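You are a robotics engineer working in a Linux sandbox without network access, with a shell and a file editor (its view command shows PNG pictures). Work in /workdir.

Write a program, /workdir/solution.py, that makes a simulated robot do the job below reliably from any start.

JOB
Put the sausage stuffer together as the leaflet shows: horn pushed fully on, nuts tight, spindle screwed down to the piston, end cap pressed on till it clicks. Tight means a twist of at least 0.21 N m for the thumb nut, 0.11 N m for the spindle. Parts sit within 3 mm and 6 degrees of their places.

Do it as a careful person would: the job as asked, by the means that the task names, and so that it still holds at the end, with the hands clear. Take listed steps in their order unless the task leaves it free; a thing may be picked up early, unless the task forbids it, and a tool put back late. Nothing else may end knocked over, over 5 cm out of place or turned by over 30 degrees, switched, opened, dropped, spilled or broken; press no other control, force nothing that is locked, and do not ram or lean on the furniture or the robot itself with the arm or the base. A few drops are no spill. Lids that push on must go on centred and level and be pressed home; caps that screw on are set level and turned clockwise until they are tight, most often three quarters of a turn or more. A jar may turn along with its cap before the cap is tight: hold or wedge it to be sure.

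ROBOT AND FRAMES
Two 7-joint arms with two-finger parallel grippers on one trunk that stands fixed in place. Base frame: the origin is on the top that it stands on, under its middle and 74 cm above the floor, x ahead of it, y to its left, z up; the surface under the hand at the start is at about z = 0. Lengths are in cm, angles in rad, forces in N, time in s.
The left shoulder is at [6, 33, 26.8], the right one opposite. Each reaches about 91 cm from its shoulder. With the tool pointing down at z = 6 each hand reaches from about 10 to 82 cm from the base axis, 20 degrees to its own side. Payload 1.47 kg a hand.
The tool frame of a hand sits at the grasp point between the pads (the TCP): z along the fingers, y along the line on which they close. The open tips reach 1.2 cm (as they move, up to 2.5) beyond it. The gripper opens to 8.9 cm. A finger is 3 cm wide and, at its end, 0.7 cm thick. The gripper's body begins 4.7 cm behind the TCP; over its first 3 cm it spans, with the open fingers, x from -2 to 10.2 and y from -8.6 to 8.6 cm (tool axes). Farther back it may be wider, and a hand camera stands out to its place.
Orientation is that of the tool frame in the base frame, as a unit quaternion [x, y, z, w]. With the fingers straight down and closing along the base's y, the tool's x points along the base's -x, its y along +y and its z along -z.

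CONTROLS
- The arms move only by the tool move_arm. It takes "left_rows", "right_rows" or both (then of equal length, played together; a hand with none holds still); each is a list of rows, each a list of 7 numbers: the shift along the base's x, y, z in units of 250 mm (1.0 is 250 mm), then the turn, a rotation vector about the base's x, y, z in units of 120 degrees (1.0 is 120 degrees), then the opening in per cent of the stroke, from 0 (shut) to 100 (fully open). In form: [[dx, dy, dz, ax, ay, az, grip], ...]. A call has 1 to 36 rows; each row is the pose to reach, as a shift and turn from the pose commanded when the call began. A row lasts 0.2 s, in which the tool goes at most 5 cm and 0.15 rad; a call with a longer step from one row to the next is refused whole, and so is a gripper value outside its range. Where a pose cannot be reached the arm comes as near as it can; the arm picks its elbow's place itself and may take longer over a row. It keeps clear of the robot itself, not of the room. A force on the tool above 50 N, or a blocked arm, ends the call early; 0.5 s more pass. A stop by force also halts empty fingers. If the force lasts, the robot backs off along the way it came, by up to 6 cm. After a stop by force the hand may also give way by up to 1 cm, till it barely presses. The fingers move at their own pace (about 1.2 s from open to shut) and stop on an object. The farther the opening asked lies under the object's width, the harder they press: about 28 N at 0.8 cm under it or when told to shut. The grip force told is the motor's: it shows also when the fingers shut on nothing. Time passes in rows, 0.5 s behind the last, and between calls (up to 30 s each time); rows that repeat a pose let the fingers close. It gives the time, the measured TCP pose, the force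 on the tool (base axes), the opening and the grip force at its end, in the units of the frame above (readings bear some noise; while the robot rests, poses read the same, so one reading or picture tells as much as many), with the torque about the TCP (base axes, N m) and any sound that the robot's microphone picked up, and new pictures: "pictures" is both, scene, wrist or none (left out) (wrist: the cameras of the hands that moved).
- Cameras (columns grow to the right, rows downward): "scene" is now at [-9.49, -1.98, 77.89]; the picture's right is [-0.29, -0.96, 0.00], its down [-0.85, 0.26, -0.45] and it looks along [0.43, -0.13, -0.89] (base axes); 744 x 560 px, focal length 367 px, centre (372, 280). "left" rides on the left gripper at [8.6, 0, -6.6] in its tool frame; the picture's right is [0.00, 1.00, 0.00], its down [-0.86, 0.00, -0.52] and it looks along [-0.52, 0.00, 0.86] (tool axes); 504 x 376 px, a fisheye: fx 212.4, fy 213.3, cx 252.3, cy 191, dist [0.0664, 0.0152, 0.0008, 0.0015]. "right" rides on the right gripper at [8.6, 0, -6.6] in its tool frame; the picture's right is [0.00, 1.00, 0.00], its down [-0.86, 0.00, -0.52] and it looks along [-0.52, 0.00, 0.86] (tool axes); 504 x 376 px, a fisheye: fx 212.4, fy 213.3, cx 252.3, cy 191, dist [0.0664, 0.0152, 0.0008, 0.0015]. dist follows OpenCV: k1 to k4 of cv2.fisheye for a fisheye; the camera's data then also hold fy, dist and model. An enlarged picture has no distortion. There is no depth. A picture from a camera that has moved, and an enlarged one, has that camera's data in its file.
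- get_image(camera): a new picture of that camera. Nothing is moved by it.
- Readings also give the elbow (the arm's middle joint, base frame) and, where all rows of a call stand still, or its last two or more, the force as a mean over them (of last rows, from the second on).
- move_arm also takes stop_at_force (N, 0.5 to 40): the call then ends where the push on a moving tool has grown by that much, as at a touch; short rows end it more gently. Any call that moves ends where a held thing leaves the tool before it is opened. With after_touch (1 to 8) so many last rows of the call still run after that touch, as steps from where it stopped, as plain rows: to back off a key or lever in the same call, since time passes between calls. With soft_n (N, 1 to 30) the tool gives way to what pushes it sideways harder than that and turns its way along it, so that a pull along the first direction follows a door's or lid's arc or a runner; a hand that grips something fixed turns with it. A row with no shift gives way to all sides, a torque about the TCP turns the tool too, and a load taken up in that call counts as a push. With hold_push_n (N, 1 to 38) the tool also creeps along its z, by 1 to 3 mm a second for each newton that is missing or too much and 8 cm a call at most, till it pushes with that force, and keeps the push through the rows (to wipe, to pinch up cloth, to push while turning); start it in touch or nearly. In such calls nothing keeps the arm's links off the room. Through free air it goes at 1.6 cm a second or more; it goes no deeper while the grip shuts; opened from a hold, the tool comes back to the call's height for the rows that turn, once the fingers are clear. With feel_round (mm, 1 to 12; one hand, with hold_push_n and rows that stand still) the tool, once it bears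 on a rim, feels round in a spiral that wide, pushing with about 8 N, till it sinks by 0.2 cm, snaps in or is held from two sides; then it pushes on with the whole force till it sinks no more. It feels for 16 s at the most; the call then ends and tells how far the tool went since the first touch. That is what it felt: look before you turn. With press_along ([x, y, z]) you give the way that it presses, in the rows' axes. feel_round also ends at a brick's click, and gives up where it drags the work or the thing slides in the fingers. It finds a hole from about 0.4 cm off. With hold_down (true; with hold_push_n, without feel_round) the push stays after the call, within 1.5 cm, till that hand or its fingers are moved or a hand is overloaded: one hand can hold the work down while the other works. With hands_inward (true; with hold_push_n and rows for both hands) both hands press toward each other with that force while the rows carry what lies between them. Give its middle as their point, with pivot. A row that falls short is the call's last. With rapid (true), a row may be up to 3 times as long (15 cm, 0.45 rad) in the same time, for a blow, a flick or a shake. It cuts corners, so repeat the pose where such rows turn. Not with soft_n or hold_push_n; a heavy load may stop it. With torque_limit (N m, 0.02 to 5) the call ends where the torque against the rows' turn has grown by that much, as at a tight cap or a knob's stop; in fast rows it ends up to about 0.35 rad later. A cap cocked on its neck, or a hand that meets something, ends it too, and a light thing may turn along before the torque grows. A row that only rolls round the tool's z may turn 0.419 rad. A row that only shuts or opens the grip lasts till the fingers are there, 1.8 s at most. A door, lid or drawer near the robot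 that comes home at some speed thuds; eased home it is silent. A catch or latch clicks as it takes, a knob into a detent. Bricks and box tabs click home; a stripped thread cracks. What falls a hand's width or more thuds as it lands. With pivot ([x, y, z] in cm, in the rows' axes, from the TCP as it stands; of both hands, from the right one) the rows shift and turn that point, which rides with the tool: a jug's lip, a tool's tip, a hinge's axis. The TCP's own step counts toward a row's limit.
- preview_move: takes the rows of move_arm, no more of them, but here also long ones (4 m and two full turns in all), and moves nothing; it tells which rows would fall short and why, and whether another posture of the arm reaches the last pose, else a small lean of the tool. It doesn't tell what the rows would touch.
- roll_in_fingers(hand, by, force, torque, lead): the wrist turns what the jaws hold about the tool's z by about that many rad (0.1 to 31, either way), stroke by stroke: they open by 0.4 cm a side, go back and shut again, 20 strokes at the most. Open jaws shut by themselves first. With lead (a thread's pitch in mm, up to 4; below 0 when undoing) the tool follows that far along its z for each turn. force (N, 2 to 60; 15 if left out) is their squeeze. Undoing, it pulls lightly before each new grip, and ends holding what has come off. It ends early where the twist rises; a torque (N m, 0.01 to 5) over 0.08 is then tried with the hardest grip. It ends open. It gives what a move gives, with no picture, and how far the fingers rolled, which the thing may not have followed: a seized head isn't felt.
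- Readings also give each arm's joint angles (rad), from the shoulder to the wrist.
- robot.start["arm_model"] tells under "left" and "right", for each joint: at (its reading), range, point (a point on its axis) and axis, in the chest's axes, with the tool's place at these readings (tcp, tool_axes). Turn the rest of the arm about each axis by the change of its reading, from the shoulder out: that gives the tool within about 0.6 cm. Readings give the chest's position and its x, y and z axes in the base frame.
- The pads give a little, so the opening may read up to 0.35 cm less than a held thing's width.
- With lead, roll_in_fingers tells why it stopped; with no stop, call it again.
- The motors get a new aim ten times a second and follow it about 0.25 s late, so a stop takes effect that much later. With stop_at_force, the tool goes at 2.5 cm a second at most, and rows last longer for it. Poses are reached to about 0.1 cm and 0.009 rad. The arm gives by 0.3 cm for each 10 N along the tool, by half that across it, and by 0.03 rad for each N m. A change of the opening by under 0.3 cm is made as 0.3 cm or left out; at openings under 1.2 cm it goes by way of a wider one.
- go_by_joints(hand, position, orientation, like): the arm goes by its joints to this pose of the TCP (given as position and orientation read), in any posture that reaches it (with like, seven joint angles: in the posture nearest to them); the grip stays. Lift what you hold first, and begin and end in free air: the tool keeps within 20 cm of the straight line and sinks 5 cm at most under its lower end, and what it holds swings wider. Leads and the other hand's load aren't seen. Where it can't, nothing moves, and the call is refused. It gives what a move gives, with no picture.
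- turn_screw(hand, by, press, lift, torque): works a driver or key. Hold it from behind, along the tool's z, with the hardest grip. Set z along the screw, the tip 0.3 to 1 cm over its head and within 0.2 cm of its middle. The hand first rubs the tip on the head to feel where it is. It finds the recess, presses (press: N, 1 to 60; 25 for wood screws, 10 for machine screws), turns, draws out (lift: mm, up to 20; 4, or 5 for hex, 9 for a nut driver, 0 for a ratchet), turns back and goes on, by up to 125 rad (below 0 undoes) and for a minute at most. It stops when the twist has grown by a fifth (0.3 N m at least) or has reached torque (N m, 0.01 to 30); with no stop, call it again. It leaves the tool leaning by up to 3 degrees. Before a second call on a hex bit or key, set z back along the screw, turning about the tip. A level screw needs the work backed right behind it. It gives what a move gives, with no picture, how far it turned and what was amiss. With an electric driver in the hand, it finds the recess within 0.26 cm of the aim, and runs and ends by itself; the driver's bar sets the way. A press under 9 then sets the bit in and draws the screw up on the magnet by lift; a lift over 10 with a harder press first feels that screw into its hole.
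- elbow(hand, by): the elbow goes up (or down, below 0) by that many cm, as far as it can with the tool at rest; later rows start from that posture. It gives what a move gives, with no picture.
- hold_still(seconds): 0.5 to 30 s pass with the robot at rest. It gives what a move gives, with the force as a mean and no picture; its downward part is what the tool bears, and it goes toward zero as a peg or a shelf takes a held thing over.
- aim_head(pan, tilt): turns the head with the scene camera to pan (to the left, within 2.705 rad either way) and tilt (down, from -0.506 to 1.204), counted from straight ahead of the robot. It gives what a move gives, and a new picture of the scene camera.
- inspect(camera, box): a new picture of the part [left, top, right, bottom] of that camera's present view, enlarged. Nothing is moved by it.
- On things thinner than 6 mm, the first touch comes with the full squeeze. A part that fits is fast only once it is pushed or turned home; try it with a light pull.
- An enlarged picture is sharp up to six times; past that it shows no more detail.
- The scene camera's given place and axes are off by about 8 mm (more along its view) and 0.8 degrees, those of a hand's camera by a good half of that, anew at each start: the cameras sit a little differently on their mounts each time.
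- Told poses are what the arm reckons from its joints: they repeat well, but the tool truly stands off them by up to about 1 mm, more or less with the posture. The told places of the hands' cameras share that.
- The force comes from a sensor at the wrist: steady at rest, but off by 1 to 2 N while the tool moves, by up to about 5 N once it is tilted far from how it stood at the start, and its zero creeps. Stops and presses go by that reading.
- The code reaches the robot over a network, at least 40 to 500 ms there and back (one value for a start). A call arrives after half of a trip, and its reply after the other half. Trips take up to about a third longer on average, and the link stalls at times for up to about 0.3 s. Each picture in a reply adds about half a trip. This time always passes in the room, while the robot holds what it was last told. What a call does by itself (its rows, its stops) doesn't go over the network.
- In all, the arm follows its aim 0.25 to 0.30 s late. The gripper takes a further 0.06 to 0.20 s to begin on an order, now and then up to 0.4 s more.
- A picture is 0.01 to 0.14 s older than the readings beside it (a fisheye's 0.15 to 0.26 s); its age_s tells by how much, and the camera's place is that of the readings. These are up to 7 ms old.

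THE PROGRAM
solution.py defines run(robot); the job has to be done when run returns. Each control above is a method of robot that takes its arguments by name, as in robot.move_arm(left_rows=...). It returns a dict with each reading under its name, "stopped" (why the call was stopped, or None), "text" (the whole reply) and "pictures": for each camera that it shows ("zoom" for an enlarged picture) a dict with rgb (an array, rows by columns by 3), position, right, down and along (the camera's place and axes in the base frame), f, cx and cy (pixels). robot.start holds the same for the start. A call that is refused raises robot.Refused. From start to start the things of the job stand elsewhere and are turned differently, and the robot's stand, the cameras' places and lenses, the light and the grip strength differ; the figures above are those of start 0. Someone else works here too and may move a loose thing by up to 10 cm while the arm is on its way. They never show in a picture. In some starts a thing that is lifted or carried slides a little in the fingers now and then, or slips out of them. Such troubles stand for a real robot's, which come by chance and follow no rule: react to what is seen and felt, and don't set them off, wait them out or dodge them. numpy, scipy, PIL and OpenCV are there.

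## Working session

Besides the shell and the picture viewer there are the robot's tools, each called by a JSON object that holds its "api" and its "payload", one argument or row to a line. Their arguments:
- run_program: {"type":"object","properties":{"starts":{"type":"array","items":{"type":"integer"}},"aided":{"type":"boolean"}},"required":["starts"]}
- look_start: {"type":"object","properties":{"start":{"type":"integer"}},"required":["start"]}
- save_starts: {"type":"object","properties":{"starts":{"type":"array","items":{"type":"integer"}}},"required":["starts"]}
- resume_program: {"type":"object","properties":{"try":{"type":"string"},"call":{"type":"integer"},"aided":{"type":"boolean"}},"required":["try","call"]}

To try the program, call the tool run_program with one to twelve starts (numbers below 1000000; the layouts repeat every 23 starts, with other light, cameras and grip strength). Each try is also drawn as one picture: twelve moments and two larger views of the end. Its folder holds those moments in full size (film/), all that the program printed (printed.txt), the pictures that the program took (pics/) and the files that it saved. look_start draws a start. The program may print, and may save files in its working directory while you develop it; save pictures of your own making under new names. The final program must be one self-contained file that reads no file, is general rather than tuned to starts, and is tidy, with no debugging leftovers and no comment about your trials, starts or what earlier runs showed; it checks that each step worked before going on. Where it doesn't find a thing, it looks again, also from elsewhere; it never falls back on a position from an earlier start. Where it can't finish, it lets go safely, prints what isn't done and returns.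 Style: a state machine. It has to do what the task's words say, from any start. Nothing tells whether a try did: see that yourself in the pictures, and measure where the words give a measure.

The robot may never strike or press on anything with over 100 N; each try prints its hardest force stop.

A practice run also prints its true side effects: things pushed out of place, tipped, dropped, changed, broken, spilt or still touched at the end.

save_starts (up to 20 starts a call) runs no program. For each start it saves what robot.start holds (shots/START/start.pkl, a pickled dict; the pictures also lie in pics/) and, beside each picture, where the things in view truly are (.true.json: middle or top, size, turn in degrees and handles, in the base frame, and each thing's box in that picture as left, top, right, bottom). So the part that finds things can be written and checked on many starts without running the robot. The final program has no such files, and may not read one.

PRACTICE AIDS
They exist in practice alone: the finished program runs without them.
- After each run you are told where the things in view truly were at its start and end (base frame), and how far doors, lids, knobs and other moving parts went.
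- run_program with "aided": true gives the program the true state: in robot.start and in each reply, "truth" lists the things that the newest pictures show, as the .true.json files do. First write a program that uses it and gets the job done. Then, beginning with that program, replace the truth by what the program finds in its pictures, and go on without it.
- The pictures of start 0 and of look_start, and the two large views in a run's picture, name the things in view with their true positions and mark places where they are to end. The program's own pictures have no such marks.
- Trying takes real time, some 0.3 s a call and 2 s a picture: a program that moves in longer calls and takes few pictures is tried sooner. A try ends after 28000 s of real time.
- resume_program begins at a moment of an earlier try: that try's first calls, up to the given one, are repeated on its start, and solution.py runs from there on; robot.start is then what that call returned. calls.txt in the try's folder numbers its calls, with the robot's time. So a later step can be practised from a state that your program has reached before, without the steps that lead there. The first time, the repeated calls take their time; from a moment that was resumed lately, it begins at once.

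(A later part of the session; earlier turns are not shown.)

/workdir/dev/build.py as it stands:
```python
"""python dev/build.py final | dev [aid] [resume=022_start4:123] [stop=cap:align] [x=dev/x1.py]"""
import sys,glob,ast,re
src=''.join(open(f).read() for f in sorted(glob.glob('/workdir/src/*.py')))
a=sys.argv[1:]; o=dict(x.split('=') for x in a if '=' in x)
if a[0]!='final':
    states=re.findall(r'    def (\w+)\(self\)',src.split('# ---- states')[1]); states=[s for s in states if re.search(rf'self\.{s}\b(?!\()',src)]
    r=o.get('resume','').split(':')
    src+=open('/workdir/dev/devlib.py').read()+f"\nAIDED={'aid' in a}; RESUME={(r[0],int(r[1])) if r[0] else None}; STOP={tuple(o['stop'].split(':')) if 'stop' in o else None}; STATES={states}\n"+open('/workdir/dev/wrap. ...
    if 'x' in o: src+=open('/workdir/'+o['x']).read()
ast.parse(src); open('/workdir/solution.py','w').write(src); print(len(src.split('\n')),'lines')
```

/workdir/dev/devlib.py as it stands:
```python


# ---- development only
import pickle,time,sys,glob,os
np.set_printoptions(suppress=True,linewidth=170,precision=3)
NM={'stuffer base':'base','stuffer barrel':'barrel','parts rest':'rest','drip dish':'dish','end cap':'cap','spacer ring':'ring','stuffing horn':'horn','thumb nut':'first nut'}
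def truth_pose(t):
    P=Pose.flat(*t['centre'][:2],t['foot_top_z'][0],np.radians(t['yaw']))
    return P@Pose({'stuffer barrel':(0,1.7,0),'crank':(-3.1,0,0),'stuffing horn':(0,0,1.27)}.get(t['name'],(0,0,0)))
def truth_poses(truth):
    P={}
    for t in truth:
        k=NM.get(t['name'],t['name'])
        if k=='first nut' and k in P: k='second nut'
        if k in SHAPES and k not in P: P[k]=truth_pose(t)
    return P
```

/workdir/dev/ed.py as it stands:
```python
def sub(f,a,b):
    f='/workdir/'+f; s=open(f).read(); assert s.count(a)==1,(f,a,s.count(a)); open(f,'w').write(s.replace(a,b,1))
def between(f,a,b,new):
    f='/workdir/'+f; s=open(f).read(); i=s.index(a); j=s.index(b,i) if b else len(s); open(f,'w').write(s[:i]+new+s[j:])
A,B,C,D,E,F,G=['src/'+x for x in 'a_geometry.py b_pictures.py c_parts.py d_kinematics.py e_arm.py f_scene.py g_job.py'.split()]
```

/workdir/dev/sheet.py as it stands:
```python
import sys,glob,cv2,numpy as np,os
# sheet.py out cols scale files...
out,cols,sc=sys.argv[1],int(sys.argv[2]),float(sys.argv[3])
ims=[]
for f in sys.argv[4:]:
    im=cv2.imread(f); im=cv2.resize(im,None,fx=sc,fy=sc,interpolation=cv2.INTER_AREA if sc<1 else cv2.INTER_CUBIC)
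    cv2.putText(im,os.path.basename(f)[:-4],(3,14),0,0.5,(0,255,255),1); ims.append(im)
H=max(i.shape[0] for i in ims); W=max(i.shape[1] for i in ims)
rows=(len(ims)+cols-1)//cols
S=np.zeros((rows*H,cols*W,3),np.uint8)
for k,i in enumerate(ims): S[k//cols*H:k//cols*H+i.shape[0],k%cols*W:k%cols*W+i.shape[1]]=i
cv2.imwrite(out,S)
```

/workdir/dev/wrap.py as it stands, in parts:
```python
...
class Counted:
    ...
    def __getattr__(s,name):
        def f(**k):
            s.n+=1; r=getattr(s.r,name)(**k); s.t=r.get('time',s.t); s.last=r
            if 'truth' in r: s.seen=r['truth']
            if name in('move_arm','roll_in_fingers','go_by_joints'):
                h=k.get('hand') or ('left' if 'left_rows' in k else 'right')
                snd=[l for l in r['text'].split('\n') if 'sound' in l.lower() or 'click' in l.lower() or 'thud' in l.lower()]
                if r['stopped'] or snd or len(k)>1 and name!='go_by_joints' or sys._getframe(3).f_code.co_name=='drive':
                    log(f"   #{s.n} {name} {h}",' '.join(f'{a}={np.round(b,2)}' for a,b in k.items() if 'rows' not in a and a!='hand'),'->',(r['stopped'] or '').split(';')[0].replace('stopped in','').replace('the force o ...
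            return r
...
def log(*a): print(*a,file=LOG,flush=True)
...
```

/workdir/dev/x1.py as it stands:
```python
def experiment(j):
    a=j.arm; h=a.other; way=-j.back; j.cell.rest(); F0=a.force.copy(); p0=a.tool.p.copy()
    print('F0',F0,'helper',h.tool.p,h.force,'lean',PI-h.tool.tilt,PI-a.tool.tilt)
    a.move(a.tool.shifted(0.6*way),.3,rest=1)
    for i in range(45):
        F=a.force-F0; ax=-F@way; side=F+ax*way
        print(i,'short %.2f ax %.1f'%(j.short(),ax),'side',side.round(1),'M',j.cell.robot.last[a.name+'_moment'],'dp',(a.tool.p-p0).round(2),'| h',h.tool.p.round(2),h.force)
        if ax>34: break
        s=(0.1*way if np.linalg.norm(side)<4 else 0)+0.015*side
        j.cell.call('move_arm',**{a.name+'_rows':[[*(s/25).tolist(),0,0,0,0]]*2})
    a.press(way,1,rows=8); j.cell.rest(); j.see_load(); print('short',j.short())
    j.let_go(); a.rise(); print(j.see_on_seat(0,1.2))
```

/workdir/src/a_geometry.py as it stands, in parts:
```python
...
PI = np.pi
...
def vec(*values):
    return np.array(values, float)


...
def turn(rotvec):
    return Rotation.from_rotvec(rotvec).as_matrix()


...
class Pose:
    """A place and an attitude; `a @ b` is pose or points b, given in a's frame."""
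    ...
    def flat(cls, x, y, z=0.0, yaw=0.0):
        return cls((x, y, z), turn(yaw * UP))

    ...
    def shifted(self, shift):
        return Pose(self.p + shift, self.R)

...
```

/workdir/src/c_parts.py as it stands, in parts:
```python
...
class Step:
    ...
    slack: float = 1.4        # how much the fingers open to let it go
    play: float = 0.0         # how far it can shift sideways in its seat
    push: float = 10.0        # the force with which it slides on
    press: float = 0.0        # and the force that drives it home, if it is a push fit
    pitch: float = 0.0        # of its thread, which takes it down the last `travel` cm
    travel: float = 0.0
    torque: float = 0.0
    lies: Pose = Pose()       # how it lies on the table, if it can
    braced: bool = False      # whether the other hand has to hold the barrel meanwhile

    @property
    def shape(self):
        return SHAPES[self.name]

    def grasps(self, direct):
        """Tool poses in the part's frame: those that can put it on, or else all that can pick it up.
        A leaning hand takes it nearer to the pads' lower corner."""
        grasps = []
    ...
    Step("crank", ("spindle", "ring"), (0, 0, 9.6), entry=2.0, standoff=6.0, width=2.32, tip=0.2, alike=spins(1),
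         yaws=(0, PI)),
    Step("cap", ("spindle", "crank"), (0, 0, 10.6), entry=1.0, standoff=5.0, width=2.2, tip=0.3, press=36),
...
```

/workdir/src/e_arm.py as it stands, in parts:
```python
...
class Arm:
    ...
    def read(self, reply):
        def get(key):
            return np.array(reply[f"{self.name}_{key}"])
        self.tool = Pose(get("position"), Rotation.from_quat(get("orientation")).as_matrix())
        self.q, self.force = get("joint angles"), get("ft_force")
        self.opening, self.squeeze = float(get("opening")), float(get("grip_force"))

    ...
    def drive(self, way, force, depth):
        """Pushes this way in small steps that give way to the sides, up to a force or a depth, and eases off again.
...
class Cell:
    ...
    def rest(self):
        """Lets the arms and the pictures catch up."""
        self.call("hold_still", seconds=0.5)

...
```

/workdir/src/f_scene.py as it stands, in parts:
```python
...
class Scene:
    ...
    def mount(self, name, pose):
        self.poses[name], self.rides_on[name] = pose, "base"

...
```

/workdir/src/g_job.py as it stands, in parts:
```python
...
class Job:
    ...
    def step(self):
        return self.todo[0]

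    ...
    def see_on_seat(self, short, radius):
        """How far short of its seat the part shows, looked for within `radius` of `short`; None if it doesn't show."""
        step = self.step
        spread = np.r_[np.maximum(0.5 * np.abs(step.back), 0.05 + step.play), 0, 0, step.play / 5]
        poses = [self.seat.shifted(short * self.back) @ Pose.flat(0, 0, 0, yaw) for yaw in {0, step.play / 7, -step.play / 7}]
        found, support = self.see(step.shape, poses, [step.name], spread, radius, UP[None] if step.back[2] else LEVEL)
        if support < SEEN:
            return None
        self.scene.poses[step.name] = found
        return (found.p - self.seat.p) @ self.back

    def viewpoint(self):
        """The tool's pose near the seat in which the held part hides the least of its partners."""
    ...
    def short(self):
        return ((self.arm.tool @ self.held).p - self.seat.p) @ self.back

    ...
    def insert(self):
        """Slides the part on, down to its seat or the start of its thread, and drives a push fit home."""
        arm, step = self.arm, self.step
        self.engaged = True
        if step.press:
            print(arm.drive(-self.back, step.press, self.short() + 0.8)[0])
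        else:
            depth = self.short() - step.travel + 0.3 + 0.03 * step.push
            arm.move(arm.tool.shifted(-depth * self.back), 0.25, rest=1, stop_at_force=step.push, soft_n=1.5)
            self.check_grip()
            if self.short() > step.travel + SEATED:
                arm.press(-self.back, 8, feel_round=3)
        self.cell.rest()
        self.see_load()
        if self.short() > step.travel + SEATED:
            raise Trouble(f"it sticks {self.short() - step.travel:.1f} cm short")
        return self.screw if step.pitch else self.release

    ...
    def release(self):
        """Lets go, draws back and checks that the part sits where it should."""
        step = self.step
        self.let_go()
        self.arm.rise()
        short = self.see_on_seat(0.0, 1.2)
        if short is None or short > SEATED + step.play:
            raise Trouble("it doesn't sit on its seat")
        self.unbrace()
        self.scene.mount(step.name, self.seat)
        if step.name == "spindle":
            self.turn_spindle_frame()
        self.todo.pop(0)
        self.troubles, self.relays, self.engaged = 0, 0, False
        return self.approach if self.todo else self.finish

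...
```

View /workdir/pics/s.png

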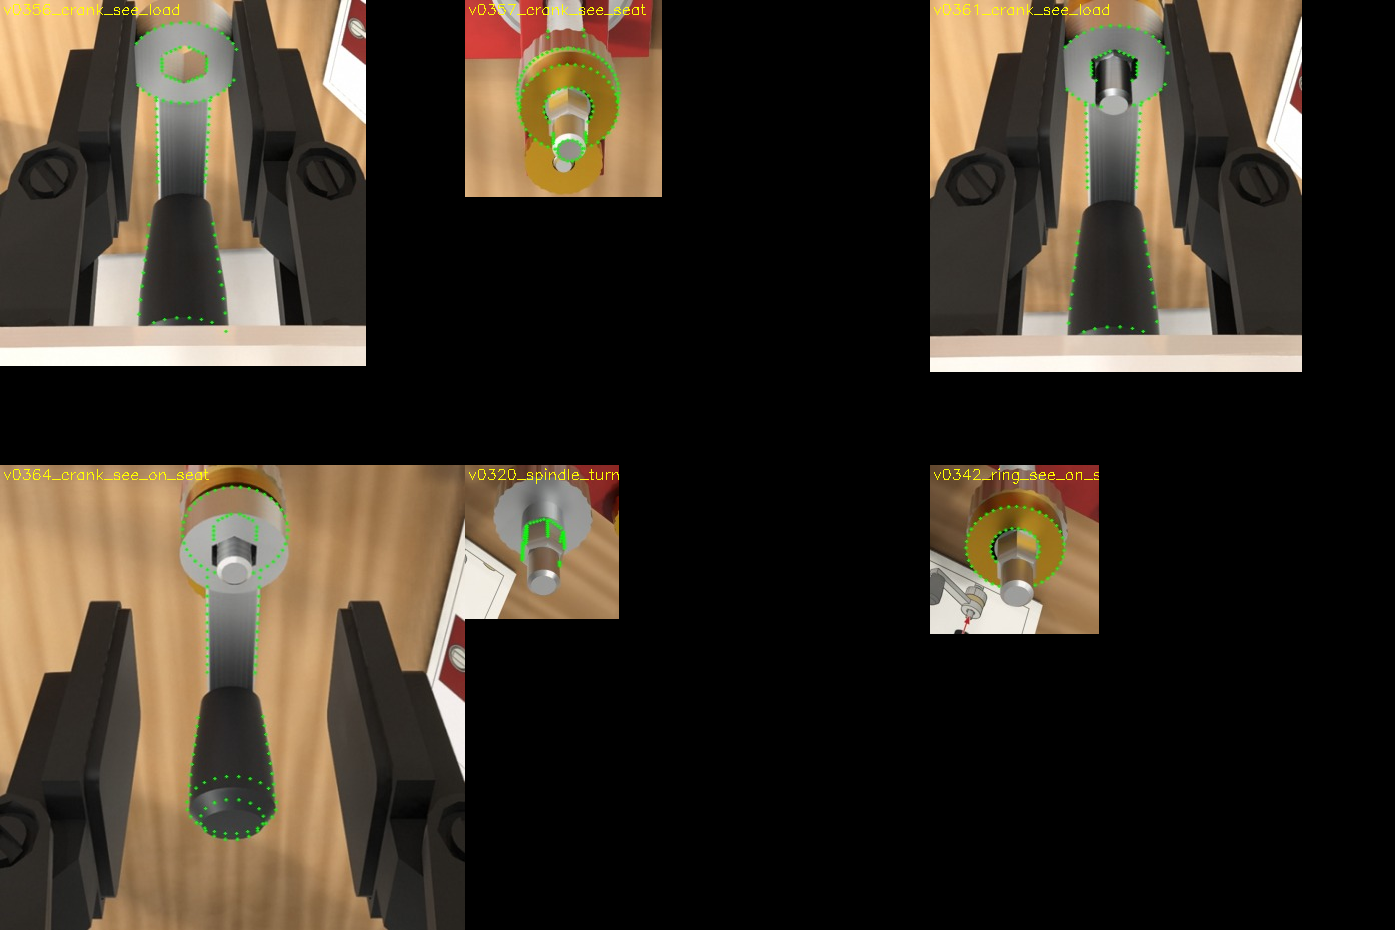

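View /workdir/runs/027_start4/film.png

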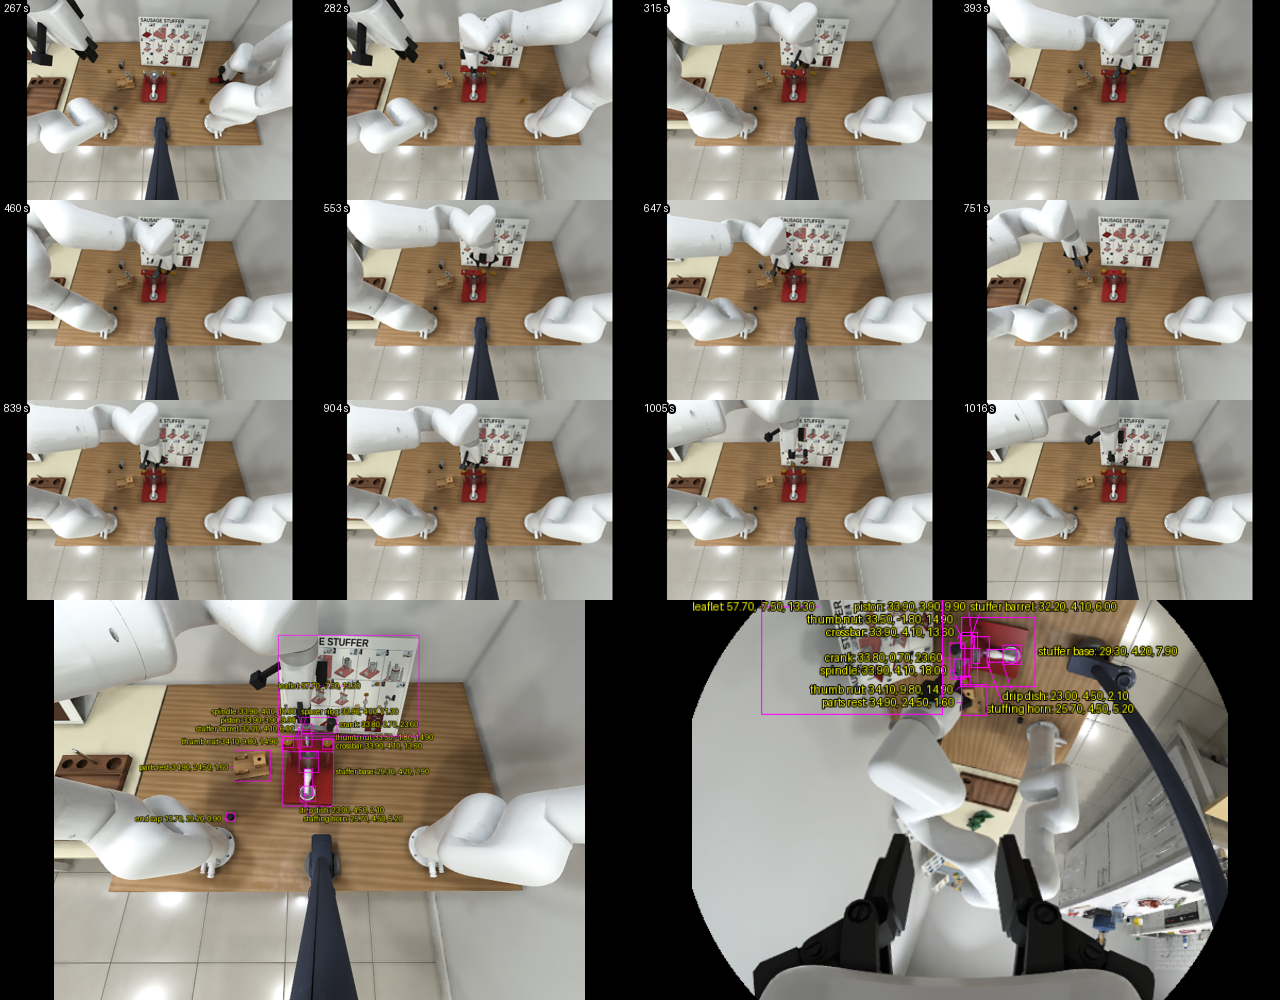

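```bash
cd /workdir; python - <<'E'
exec(open('dev/ed.py').read())
sub(C,'''    braced: bool = False      # whether the other hand has to hold the barrel meanwhile
''','''    hangs: Pose = Pose()      # how it hangs in its seat until the next part clamps it
    braced: bool = False      # whether the other hand has to hold the barrel meanwhile
''')
sub(C,'''         yaws=(0, PI)),''','''         yaws=(0, PI), hangs=Pose((0, 0, 0.19), turn(vec(0, 0.15, 0)))),''')
sub(G,'''        spread = np.r_[np.maximum(0.5 * np.abs(step.back), 0.05 + step.play), 0, 0, step.play / 5]
        poses = [self.seat.shifted(short * self.back) @ Pose.flat(0, 0, 0, yaw) for yaw in {0, step.play / 7, -step.play / 7}]
''','''        spread = np.r_[np.maximum(0.5 * np.abs(step.back), 0.05 + step.play), 0, step.hangs.tilt / 3, step.play / 5]
        poses = [self.seat.shifted(short * self.back) @ Pose.flat(0, 0, 0, yaw) @ step.hangs
                 for yaw in {0, step.play / 7, -step.play / 7}]
''')
sub(G,'''        return (found.p - self.seat.p) @ self.back

    def viewpoint''','''        return (found.p - (self.seat @ step.hangs).p) @ self.back

    def viewpoint''')
sub(G,'self.scene.mount(step.name, self.seat)','self.scene.mount(step.name, self.seat @ step.hangs)')
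sub(G,'print(arm.drive(-self.back, step.press, self.short() + 0.8)[0])','arm.drive(-self.back, step.press, self.short() + 0.8)')
E
python dev/build.py dev aid resume=027_start4:361; head -5 runs/027_start4/calls.txt; tail -3 runs/027_start4/calls.txt
```

```text
1631 lines
1 1.2 s aim_head
2 3.8 s go_by_joints
3 5.2 s go_by_joints
4 7.5 s go_by_joints
5 8.6 s aim_head
362 1015.0 s move_arm
363 1016.2 s move_arm
364 1016.4 s inspect
```

{"api": "resume_program", "payload": {
  "try": "027_start4",
  "call": 361,
  "aided": true
}}

```text
start 4: the program ran to its end; ended at 1127 s after 86 calls; force stops 0; side effects: none; picture: runs/028_start4/film.png
truly, at the start (base frame, cm): stuffer base middle [29.3, 4.2, 7.9], turned -93.0 degrees; drip dish middle [39.4, -23.7, 1.1], turned 152.0 degrees; stuffer barrel middle [27.7, -15.0, 5.0], turned -8.0 degrees; stuffing horn middle [34.4, 27.5, 2.7], turned -79.0 degrees; piston middle [17.9, -11.7, 2.1], turned -125.0 degrees; crossbar middle [36.3, -41.8, 0.6], turned -88.0 degrees; spacer ring middle [44.4, 37.6, 0.4], turned 20.0 degrees; crank middle [49.8, 28.9, 2.2], turned -176.0 degrees; thumb nut middle [20.6, -27.3, 0.7], turned 122.0 degrees; thumb nut middle [41.6, -9.2, 0.7], turned 101.0 degrees; spindle middle [35.6, 21.1, 6.6], turned -79.0 degrees; end cap middle [15.7, 29.2, 0.9], turned 4.0 degrees; leaflet middle [57.7, -7.5, 13.3], turned -94.0 degrees; parts rest middle [34.9, 24.5, 1.6], turned -79.0 degrees
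truly, at the end (base frame, cm): stuffer base middle [29.3, 4.2, 7.9], turned -93.0 degrees; drip dish middle [23.0, 4.5, 2.1], turned -153.0 degrees; stuffer barrel middle [32.2, 4.1, 6.0], turned -94.0 degrees; stuffing horn middle [25.7, 4.5, 5.2], turned -93.0 degrees; piston middle [33.9, 3.9, 9.9], turned -124.0 degrees; crossbar middle [33.9, 4.1, 13.6], turned -93.0 degrees; spacer ring middle [33.9, 4.0, 21.3], turned -33.0 degrees; crank middle [33.7, 0.9, 23.8], turned -92.0 degrees; thumb nut middle [33.5, -1.8, 14.9], turned 130.0 degrees; thumb nut middle [34.1, 9.8, 14.9], turned 107.0 degrees; spindle middle [33.9, 4.1, 18.0], turned -93.0 degrees; end cap middle [33.9, 4.1, 23.6], turned -32.0 degrees
The sausage stuffer is put together.
calls 447 t 1126.5 real 172
```

```bash
cd /workdir; cat runs/028_start4/log.txt | cut -c1-200; python dev/sheet.py pics/s.png 4 1.3 runs/028_start4/v*.jpg
```

```text
#361 t=0 real=0 crank release left
   #364 see_on_seat sup 0.67 d [ 0.01 -0.03 -0.11] [-0.  -0.3  0. ] at [33.8   4.08 21.87] -93.1
#364 t=1016 real=4 cap approach left
   #371 see_lying sup 0.85 d [ 0.08 -0.07  0.  ] [0. 0. 0.] at [15.72 29.13  0.  ] 4.0
#371 t=1027 real=13 cap take right
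   #372 move_arm right stop_at_force=8 ->  [17.74 28.2   6.28] F [0.5, 0.3, 0.4] M [-0.06, 0.03, 0.04] open 4.16 0.0
   #373 see_lying sup 0.93 d [-0.02  0.07  0.  ] [0. 0. 0.] at [15.7  29.19  0.  ] 4.0
   #374 move_arm right stop_at_force=8 ->  [16.14 28.95  3.2 ] F [0.3, 0.0, 0.4] M [-0.03, 0.0, 0.01] open 4.16 0.1
#376 t=1039 real=22 cap set_down right
   #380 see_load sup 0.78 d [0.01 0.07 0.  ] [-0.  -0.1  0.6] at [ 36.92 -12.49  14.41] 106.4
   #382 move_arm right stop_at_force=3 ->  row 9 (right hand): force [ 37.19 -13.48   3.22] F [0.0, 0.1, 0.7] M [-0.08, -0.02, 0.02] open 2.2 27.5
#384 t=1052 real=36 cap approach right
   #389 see_lying sup 0.83 d [0.02 0.02 0.  ] [0. 0. 0.] at [ 37.03 -13.     0.  ] -45.0
#389 t=1058 real=41 cap take right
   #390 move_arm right stop_at_force=8 ->  [ 37.07 -12.97   6.36] F [-0.2, -0.1, 0.9] M [0.01, -0.04, 0.01] open 4.19 0.0
   #391 see_lying sup 0.87 d [-0.02  0.02  0.  ] [0. 0. 0.] at [ 37.03 -12.98   0.  ] -45.0
   #392 move_arm right stop_at_force=8 ->  [ 36.96 -12.99   2.78] F [-0.1, 0.1, 1.1] M [-0.03, -0.02, 0.0] open 4.19 0.1
#394 t=1069 real=49 cap carry right
#396 t=1072 real=52 cap align right
   #399 see_load sup 0.79 d [-0.02  0.03  0.  ] [-0.   0.2  0. ] at [33.75  4.06 26.75] -16.4
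   #400 see_seat sup 0.71 d [ 0.07  0.03 -0.01] [0.  0.  0.2] at [33.89  4.05 23.78] -32.9
#403 t=1078 real=59 cap insert right
   #404 move_arm right  ->  [33.9   4.05 26.87] F [0.1, -0.2, 0.9] M [0.03, 0.01, 0.01] open 2.2 27.8
   #405 move_arm right  ->  [33.92  4.05 26.76] F [0.0, 0.0, 0.8] M [0.0, 0.0, 0.0] open 2.2 27.9
   #406 move_arm right  ->  [33.91  4.03 26.65] F [0.1, -0.1, 0.8] M [0.0, 0.01, 0.0] open 2.2 28.1
   #407 move_arm right  ->  [33.9   4.04 26.44] F [-0.1, 0.0, 0.9] M [-0.02, -0.02, 0.01] open 2.2 27.8
   #408 move_arm right  ->  [33.9   4.03 26.34] F [-0.1, 0.1, 0.8] M [-0.02, -0.02, 0.01] open 2.2 27.8
   #409 move_arm right  ->  [33.91  4.02 26.23] F [-0.1, 0.2, 0.7] M [-0.02, -0.02, 0.01] open 2.2 27.8
   #410 move_arm right  ->  [33.9   4.05 26.1 ] F [-0.1, 0.1, 0.7] M [-0.02, -0.02, 0.0] open 2.2 27.8
   #411 move_arm right  ->  [33.91  4.02 26.  ] F [-0.1, -0.1, 0.7] M [0.01, -0.02, 0.0] open 2.2 27.8
   #412 move_arm right  ->  [33.91  4.03 25.89] F [-0.2, 0.0, 0.7] M [0.0, -0.04, 0.0] open 2.2 27.9
   #413 move_arm right  ->  [33.91  4.04 25.84] F [0.0, 0.0, 2.0] M [0.02, -0.02, 0.0] open 2.2 27.9
   #414 move_arm right  ->  [33.9   4.06 25.67] F [0.1, 0.9, 2.3] M [0.02, -0.01, 0.01] open 2.2 28.1
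   #415 move_arm right  ->  [33.9   4.06 25.65] F [0.0, 0.2, 3.3] M [0.02, -0.01, 0.0] open 2.2 27.6
   #416 move_arm right  ->  [33.91  4.08 25.64] F [-0.4, -0.3, 5.2] M [-0.02, -0.01, 0.01] open 2.2 28.2
   #417 move_arm right  ->  [33.92  4.09 25.64] F [-1.1, -1.1, 7.0] M [-0.04, 0.01, 0.0] open 2.2 27.4
   #418 move_arm right  ->  [33.91  4.1  25.63] F [-1.7, -2.1, 8.7] M [-0.04, 0.05, 0.0] open 2.2 27.5
   #419 move_arm right  ->  [33.91  4.08 25.63] F [-1.8, -1.2, 11.3] M [-0.04, 0.06, 0.0] open 2.2 27.7
   #420 move_arm right  ->  [33.91  4.08 25.63] F [-2.4, -1.7, 12.9] M [-0.06, 0.07, 0.0] open 2.2 28.2
   #421 move_arm right  ->  [33.9   4.08 25.62] F [-1.4, -1.8, 13.9] M [-0.07, 0.02, 0.0] open 2.2 27.8
   #422 move_arm right  ->  [33.9   4.07 25.62] F [-1.1, -0.9, 14.7] M [-0.01, 0.05, 0.01] open 2.2 28.4
   #423 move_arm right  ->  [33.9   4.07 25.62] F [-1.7, -1.3, 16.3] M [-0.03, 0.04, 0.0] open 2.2 28.2
   #424 move_arm right  ->  [33.9   4.07 25.62] F [-2.3, -2.1, 17.8] M [-0.04, 0.05, 0.0] open 2.2 27.9
   #425 move_arm right  ->  [33.87  4.05 25.51] F [-2.9, -2.5, 19.7] M [-0.12, 0.09, 0.0] open 2.2 27.8
   #426 move_arm right  ->  [33.86  4.05 25.51] F [-1.6, -2.8, 20.7] M [-0.12, 0.08, 0.01] open 2.2 28.0
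   #427 move_arm right  ->  [33.86  4.03 25.5 ] F [-1.2, -1.2, 21.8] M [-0.09, 0.07, 0.0] open 2.2 28.2
   #428 move_arm right  ->  [33.84  4.04 25.41] F [-1.1, -1.1, 21.9] M [-0.08, 0.07, -0.01] open 2.2 27.9
   #429 move_arm right  ->  [33.87  4.02 25.32] F [-1.0, -0.9, 22.0] M [-0.09, 0.07, -0.01] open 2.2 27.7
   #430 move_arm right  ->  [33.86  4.05 25.22] F [-1.3, -1.2, 23.3] M [-0.12, 0.09, -0.01] open 2.2 27.9
   #431 move_arm right  ->  [33.86  4.05 25.22] F [-1.7, -1.7, 25.0] M [-0.16, 0.12, -0.01] open 2.2 27.8
   #432 move_arm right  ->  [33.85  4.04 25.21] F [0.5, 0.6, 25.4] M [-0.1, 0.05, 0.0] open 2.2 27.6
   #433 move_arm right  ->  [33.86  4.06 25.21] F [-0.8, -2.4, 27.8] M [-0.16, 0.09, 0.01] open 2.2 28.4
   #434 move_arm right  ->  [33.86  4.05 25.21] F [-0.9, -1.2, 28.9] M [-0.16, 0.1, 0.0] open 2.2 27.3
   #435 move_arm right  ->  [33.86  4.05 25.2 ] F [-1.7, -2.3, 32.1] M [-0.2, 0.15, 0.0] open 2.2 28.0
   #436 move_arm right  ->  [33.86  4.05 25.2 ] F [-2.3, -2.9, 33.8] M [-0.23, 0.16, 0.0] open 2.2 27.6
   #437 move_arm right  ->  [33.86  4.04 25.2 ] F [-2.2, -1.5, 34.9] M [-0.23, 0.17, -0.01] open 2.2 27.8
   #438 move_arm right  ->  [33.85  4.04 25.19] F [-1.0, -1.4, 36.1] M [-0.24, 0.15, 0.0] open 2.2 27.6
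   #439 move_arm right  ->  [33.85  4.04 25.19] F [-1.2, -2.0, 37.7] M [-0.27, 0.18, 0.0] open 2.2 28.1
   #440 move_arm right  ->  [33.89  4.08 25.2 ] F [-0.1, 0.0, 1.6] M [0.12, -0.13, 0.0] open 2.2 27.8
   #442 see_load sup 0.62 d [-0.18 -0.   -0.14] [-0. -1.  0.] at [33.73  4.19 23.24] 148.7
#442 t=1120 real=165 cap release right
   #445 see_on_seat sup 0.73 d [-0.02 -0.02 -0.04] [0. 0. 0.] at [33.86  4.05 22.74] -32.9
#445 t=1123 real=170  finish right
```

View /workdir/pics/s.png

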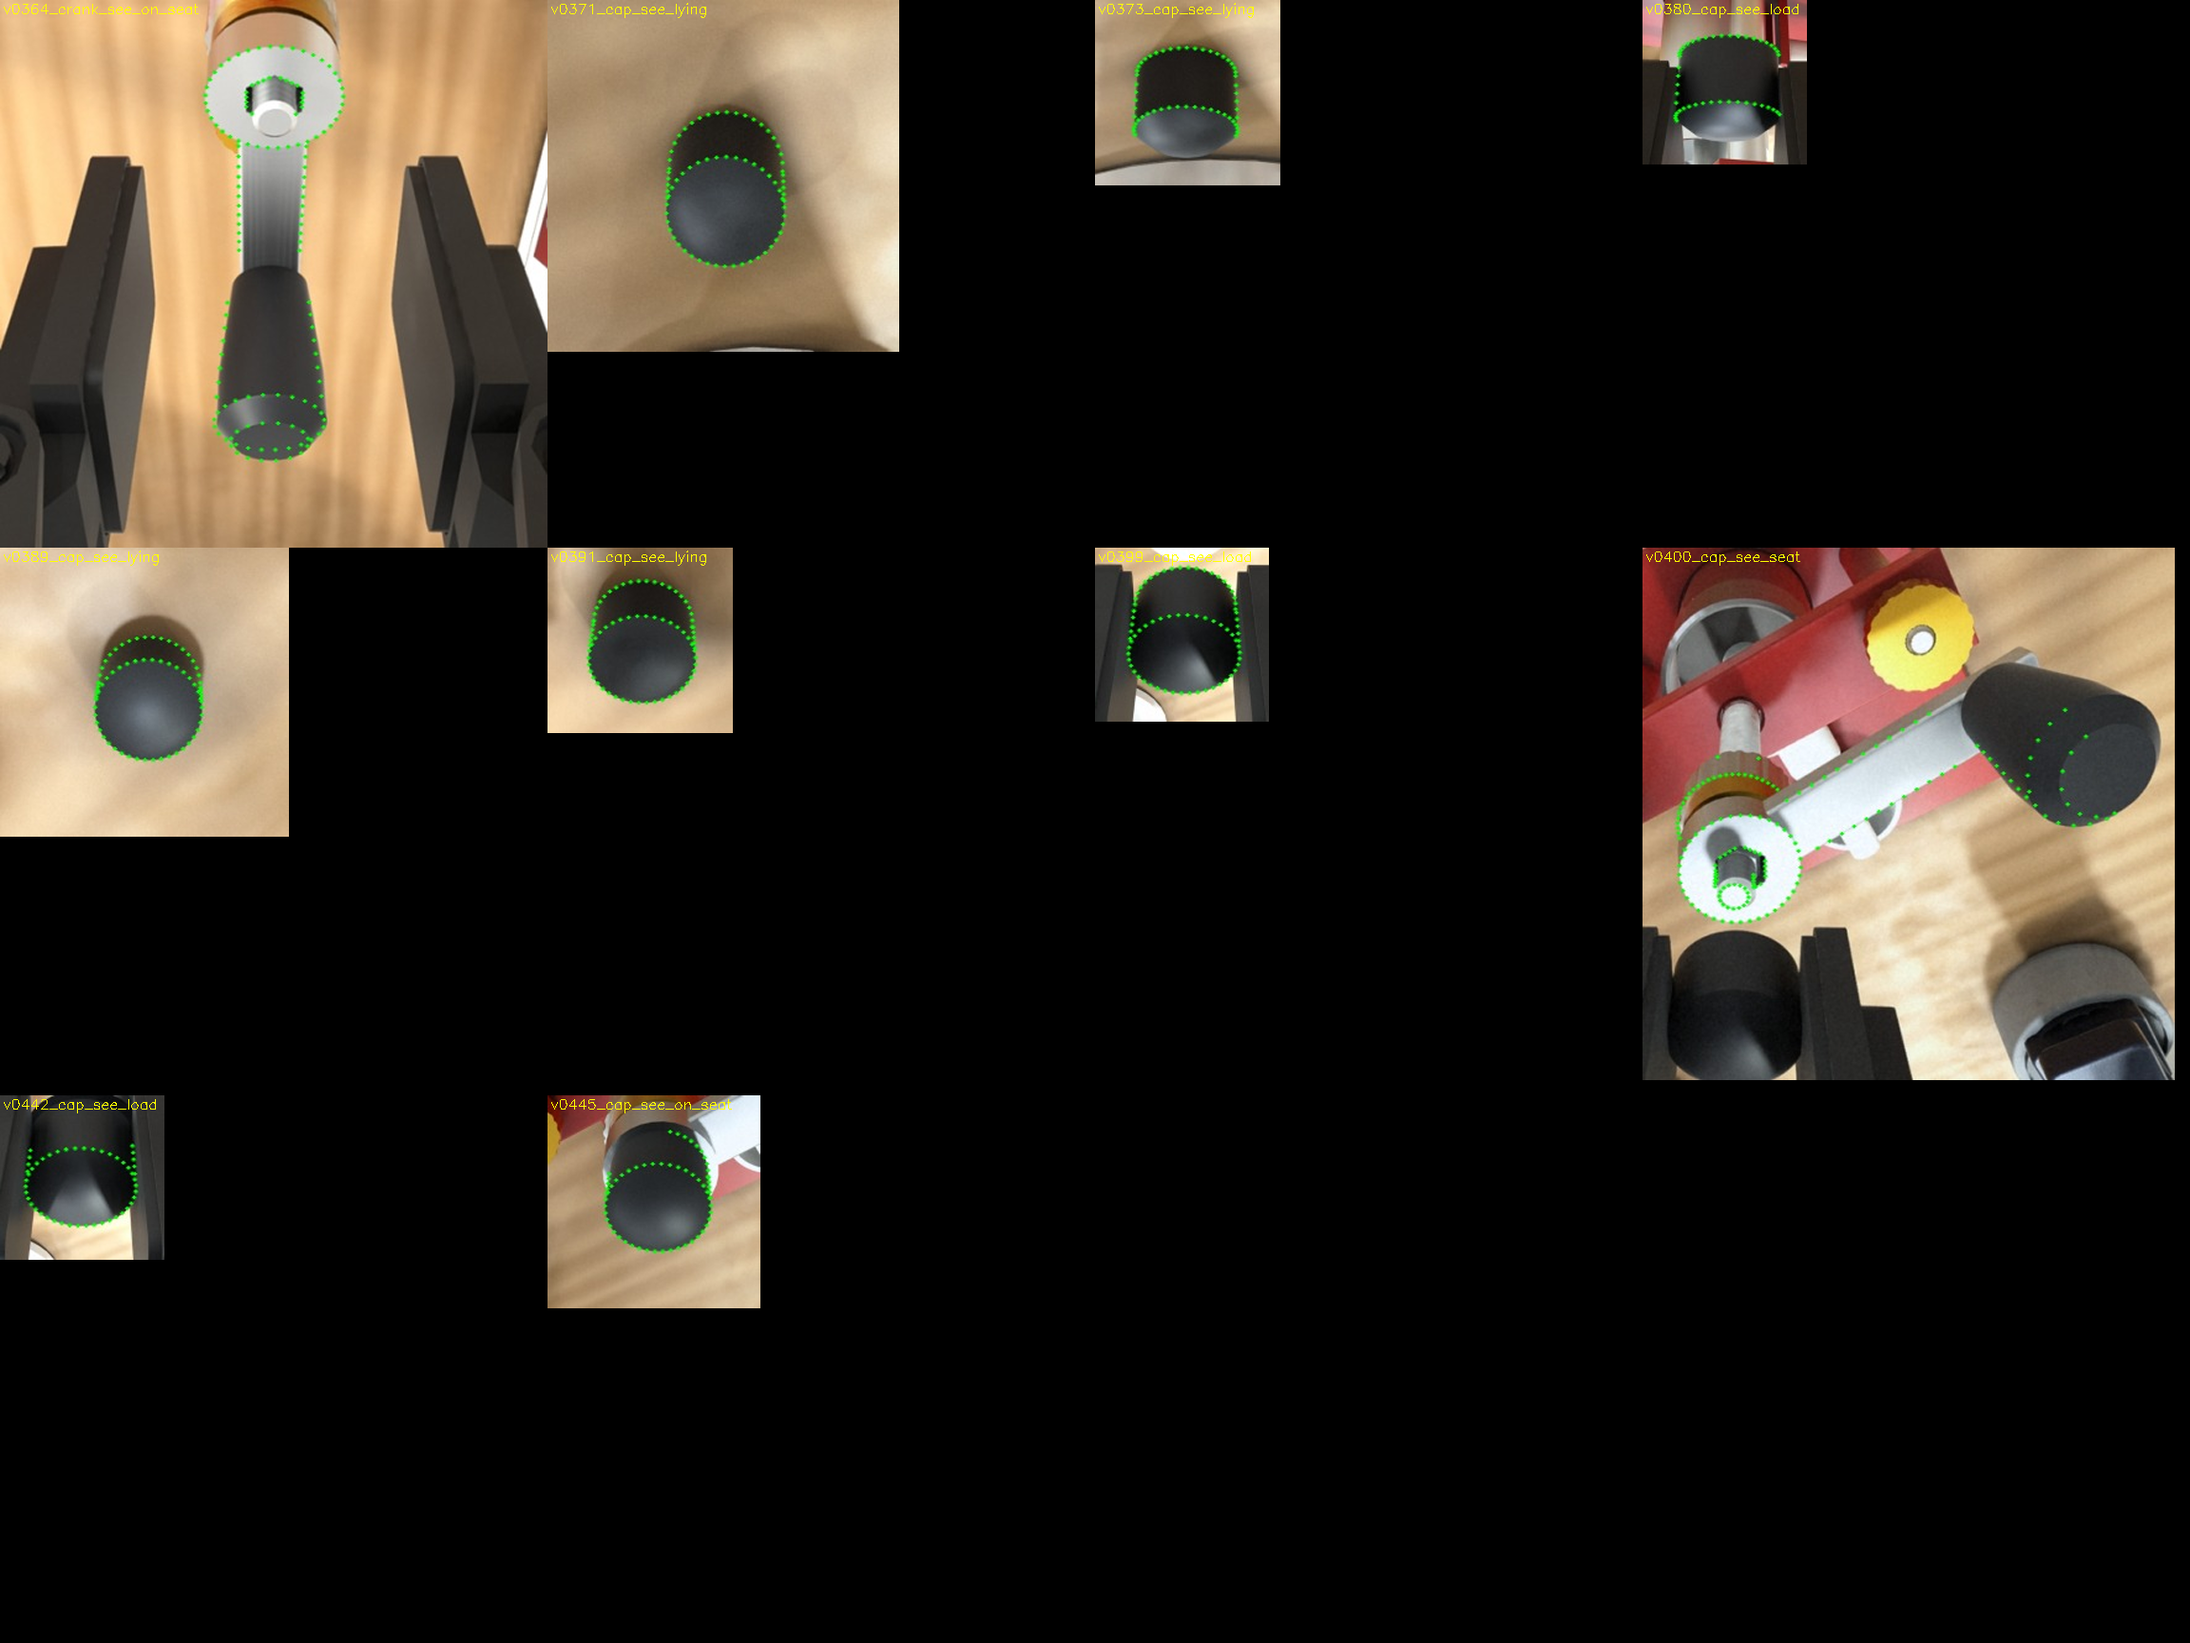

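```bash
cd /workdir; grep -il -E "click|thud|sound|heard" runs/*/log.txt runs/*/printed.txt 2>/dev/null; grep -ih -E "click|thud|sound|heard" runs/*/log.txt runs/*/printed.txt | head -10 | cut -c1-400
cat > dev/x2.py <<'E'
def experiment(j):
    a=j.arm; r=j.cell.robot; seen=set(); old=j.cell.call
    def call(c,**k):
        rep=old(c,**k); keys=set(rep)
        extra={k:rep[k] for k in keys-seen if k not in('text','pictures','truth')}
        if seen and extra: print('NEW',extra)
        seen.update(keys); log('TEXT',[l for l in rep['text'].split('\n') if not l.startswith(('left_','right_','chest','head','time'))]); return rep
    j.cell.call=call
    j.cell.rest(); print(sorted(seen)); print(r.last['text'])
    print(a.drive(-j.back,40,j.short()+.8)[0])
E
python dev/build.py dev aid resume=028_start4:403 x=dev/x2.py
```

```text
1641 lines
```

{"api": "resume_program", "payload": {
  "try": "028_start4",
  "call": 403,
  "aided": true
}}

```text
start 4: the program ran to its end; ended at 1123 s after 41 calls; force stops 0; side effects: st crank is still touched; st cap is still touched; picture: runs/029_start4/film.png
truly, at the start (base frame, cm): stuffer base middle [29.3, 4.2, 7.9], turned -93.0 degrees; drip dish middle [39.4, -23.7, 1.1], turned 152.0 degrees; stuffer barrel middle [27.7, -15.0, 5.0], turned -8.0 degrees; stuffing horn middle [34.4, 27.5, 2.7], turned -79.0 degrees; piston middle [17.9, -11.7, 2.1], turned -125.0 degrees; crossbar middle [36.3, -41.8, 0.6], turned -88.0 degrees; spacer ring middle [44.4, 37.6, 0.4], turned 20.0 degrees; crank middle [49.8, 28.9, 2.2], turned -176.0 degrees; thumb nut middle [20.6, -27.3, 0.7], turned 122.0 degrees; thumb nut middle [41.6, -9.2, 0.7], turned 101.0 degrees; spindle middle [35.6, 21.1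, 6.6], turned -79.0 degrees; end cap middle [15.7, 29.2, 0.9], turned 4.0 degrees; leaflet middle [57.7, -7.5, 13.3], turned -94.0 degrees; parts rest middle [34.9, 24.5, 1.6], turned -79.0 degrees
truly, at the end (base frame, cm): stuffer base middle [29.3, 4.2, 7.9], turned -93.0 degrees; drip dish middle [23.0, 4.5, 2.1], turned -153.0 degrees; stuffer barrel middle [32.2, 4.1, 6.0], turned -94.0 degrees; stuffing horn middle [25.7, 4.5, 5.2], turned -93.0 degrees; piston middle [33.9, 3.9, 9.9], turned -124.0 degrees; crossbar middle [33.9, 4.1, 13.6], turned -93.0 degrees; spacer ring middle [33.9, 4.0, 21.3], turned -33.0 degrees; crank middle [33.8, 0.9, 23.9], turned -92.0 degrees; thumb nut middle [33.5, -1.8, 14.9], turned 130.0 degrees; thumb nut middle [34.1, 9.8, 14.9], turned 107.0 degrees; spindle middle [33.9, 4.1, 18.0], turned -93.0 degrees; end cap middle [33.9, 4.1, 23.6], turned -32.0 degrees; leaflet middle [57.7, -7.5, 13.3], turned -94.0 degrees; parts rest middle [34.9, 24.5, 1.6], turned -79.0 degrees
['chest axes', 'chest position', 'head pan, tilt', 'left_elbow', 'left_ft_force', 'left_grip_force', 'left_joint angles', 'left_mean force', 'left_moment', 'left_opening', 'left_orientation', 'left_position', 'pictures', 'right_elbow', 'right_ft_force', 'right_grip_force', 'right_joint angles', 'right_mean force', 'right_moment', 'right_opening', 'right_orientation', 'right_position', 'stopped', 'text', 'time', 'truth']
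time: 1079.1
left_position: [25.66, 16.43, 71.2]
left_orientation: [0.663, 0.7, 0.014, 0.265]
left_ft_force: [0.9, 0.0, -0.5]
left_mean force: [0.92, 0.03, -0.35]
left_moment: [-0.03, 0.08, -0.04]
left_opening: 3.67
left_grip_force: 0.1
left_joint angles: [0.623, -0.396, 0.021, 0.998, 0.044, 2.002, 2.299]
left_elbow: [0.71, 36.71, 55.9]
right_position: [33.91, 4.03, 26.99]
right_orientation: [0.959, -0.284, -0.002, 0.0]
right_ft_force: [-0.1, -0.1, 0.9]
right_mean force: [-0.08, -0.02, 0.88]
right_moment: [0.0, -0.02, 0.01]
right_opening: 2.2
right_grip_force: 27.9
right_joint angles: [0.801, -0.042, 0.12, 1.967, 0.009, 1.218, 1.492]
right_elbow: [8.31, -29.68, 56.31]
chest position: [0.01, -0.0, 26.8]
chest axes: [[1.0, 0.0, 0.0], [0.0, 1.0, 0.0], [0.0, 0.0, 1.0]]
head pan, tilt: [0.0, 1.201]
NEW {"right joints allow a turn about the tool's z of": [1.571, -4.538]}
NEW {'heard': 'snap'}
41.1
```

```bash
cd /workdir; grep -n -B4 -A6 "snap" runs/029_start4/log.txt | cut -c1-220; grep -c snap runs/029_start4/log.txt; sed -i "s/if 'sound' in l.lower() or 'click' in l.lower() or 'thud' in l.lower()/if l.startswith('heard')/" dev/wrap.py
```

```text
20-TEXT ["right joints allow a turn about the tool's z of: [1.571, -4.538]"]
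21-TEXT ["right joints allow a turn about the tool's z of: [1.571, -4.538]"]
22-TEXT ["right joints allow a turn about the tool's z of: [1.571, -4.538]"]
23-TEXT ["right joints allow a turn about the tool's z of: [1.571, -4.538]"]
24:TEXT ["right joints allow a turn about the tool's z of: [1.571, -4.538]", 'heard: snap']
25-TEXT ["right joints allow a turn about the tool's z of: [1.571, -4.538]"]
26-TEXT ["right joints allow a turn about the tool's z of: [1.571, -4.538]"]
27-TEXT ["right joints allow a turn about the tool's z of: [1.571, -4.538]"]
28-TEXT ["right joints allow a turn about the tool's z of: [1.571, -4.538]"]
29-TEXT ["right joints allow a turn about the tool's z of: [1.571, -4.538]"]
30-TEXT ["right joints allow a turn about the tool's z of: [1.571, -4.538]"]
1
```

```bash
cd /workdir; export OMP_NUM_THREADS=1; (timeout 560 python dev/mock.py 5 19 3 2 > /tmp/m1.txt 2>&1 &); timeout 560 python dev/mock.py 22 7 18 8 10 > /tmp/m2.txt 2>&1; sleep 5; cat /tmp/m1.txt /tmp/m2.txt | cut -c1-260
```

```text
== 5 dish: the right arm finds no clear route
dish: the right arm finds no clear route
dish: the right arm finds no clear route
dish: the right arm finds no clear route
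dish: the right arm finds no clear route
dish: the right arm finds no clear route
Not done: dish, barrel, horn, piston, crossbar, first nut, second nut, spindle, ring, crank, cap
    legs 19 cpu 28
== 19 dish: the right arm finds no clear route
dish: the right arm finds no clear route
dish: the right arm finds no clear route
dish: the right arm finds no clear route
dish: the right arm finds no clear route
dish: the right arm finds no clear route
Not done: dish, barrel, horn, piston, crossbar, first nut, second nut, spindle, ring, crank, cap
    legs 16 cpu 23
== 3 crossbar: the right arm finds no clear route
The sausage stuffer is put together.
   dish:r dish:l barrel:r horn:r/0.40(c3) piston:r/0.35 piston:r crossb:r/0.35(c3) first :r second:r spindl:r ring:r(c6) crank:r cap:r legs 81 cpu 17
== 22 dish: the right arm finds no clear route
dish: the right arm finds no clear route
dish: the right arm finds no clear route
dish: the right arm finds no clear route
dish: the right arm finds no clear route
dish: the right arm finds no clear route
Not done: dish, barrel, horn, piston, crossbar, first nut, second nut, spindle, ring, crank, cap
    legs 16 cpu 24
== 7 The sausage stuffer is put together.
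   dish:r/0.20 dish:r barrel:l horn:l/0.40(c3) piston:l crossb:l first :l second:l spindl:l ring:l crank:l cap:r legs 85 cpu 22
== 18 cap: it lies too badly for this grasp
The sausage stuffer is put together.
   dish:r barrel:r horn:r/0.50(c5) horn:l/0.09 piston:l crossb:r first :r second:r spindl:r ring:r crank:r cap:r/0.50(c7) cap:r legs 90 cpu 15
== 8 The sausage stuffer is put together.
   dish:l [put c5] barrel:l horn:l/0.40(c6) piston:l crossb:l first :l second:l spindl:r ring:l crank:l cap:l legs 94 cpu 15
== 10 The sausage stuffer is put together.
   dish:l barrel:l horn:l/0.63(c5) [put c7] piston:r crossb:r first :l second:r spindl:r ring:l crank:l cap:l legs 79 cpu 13
```

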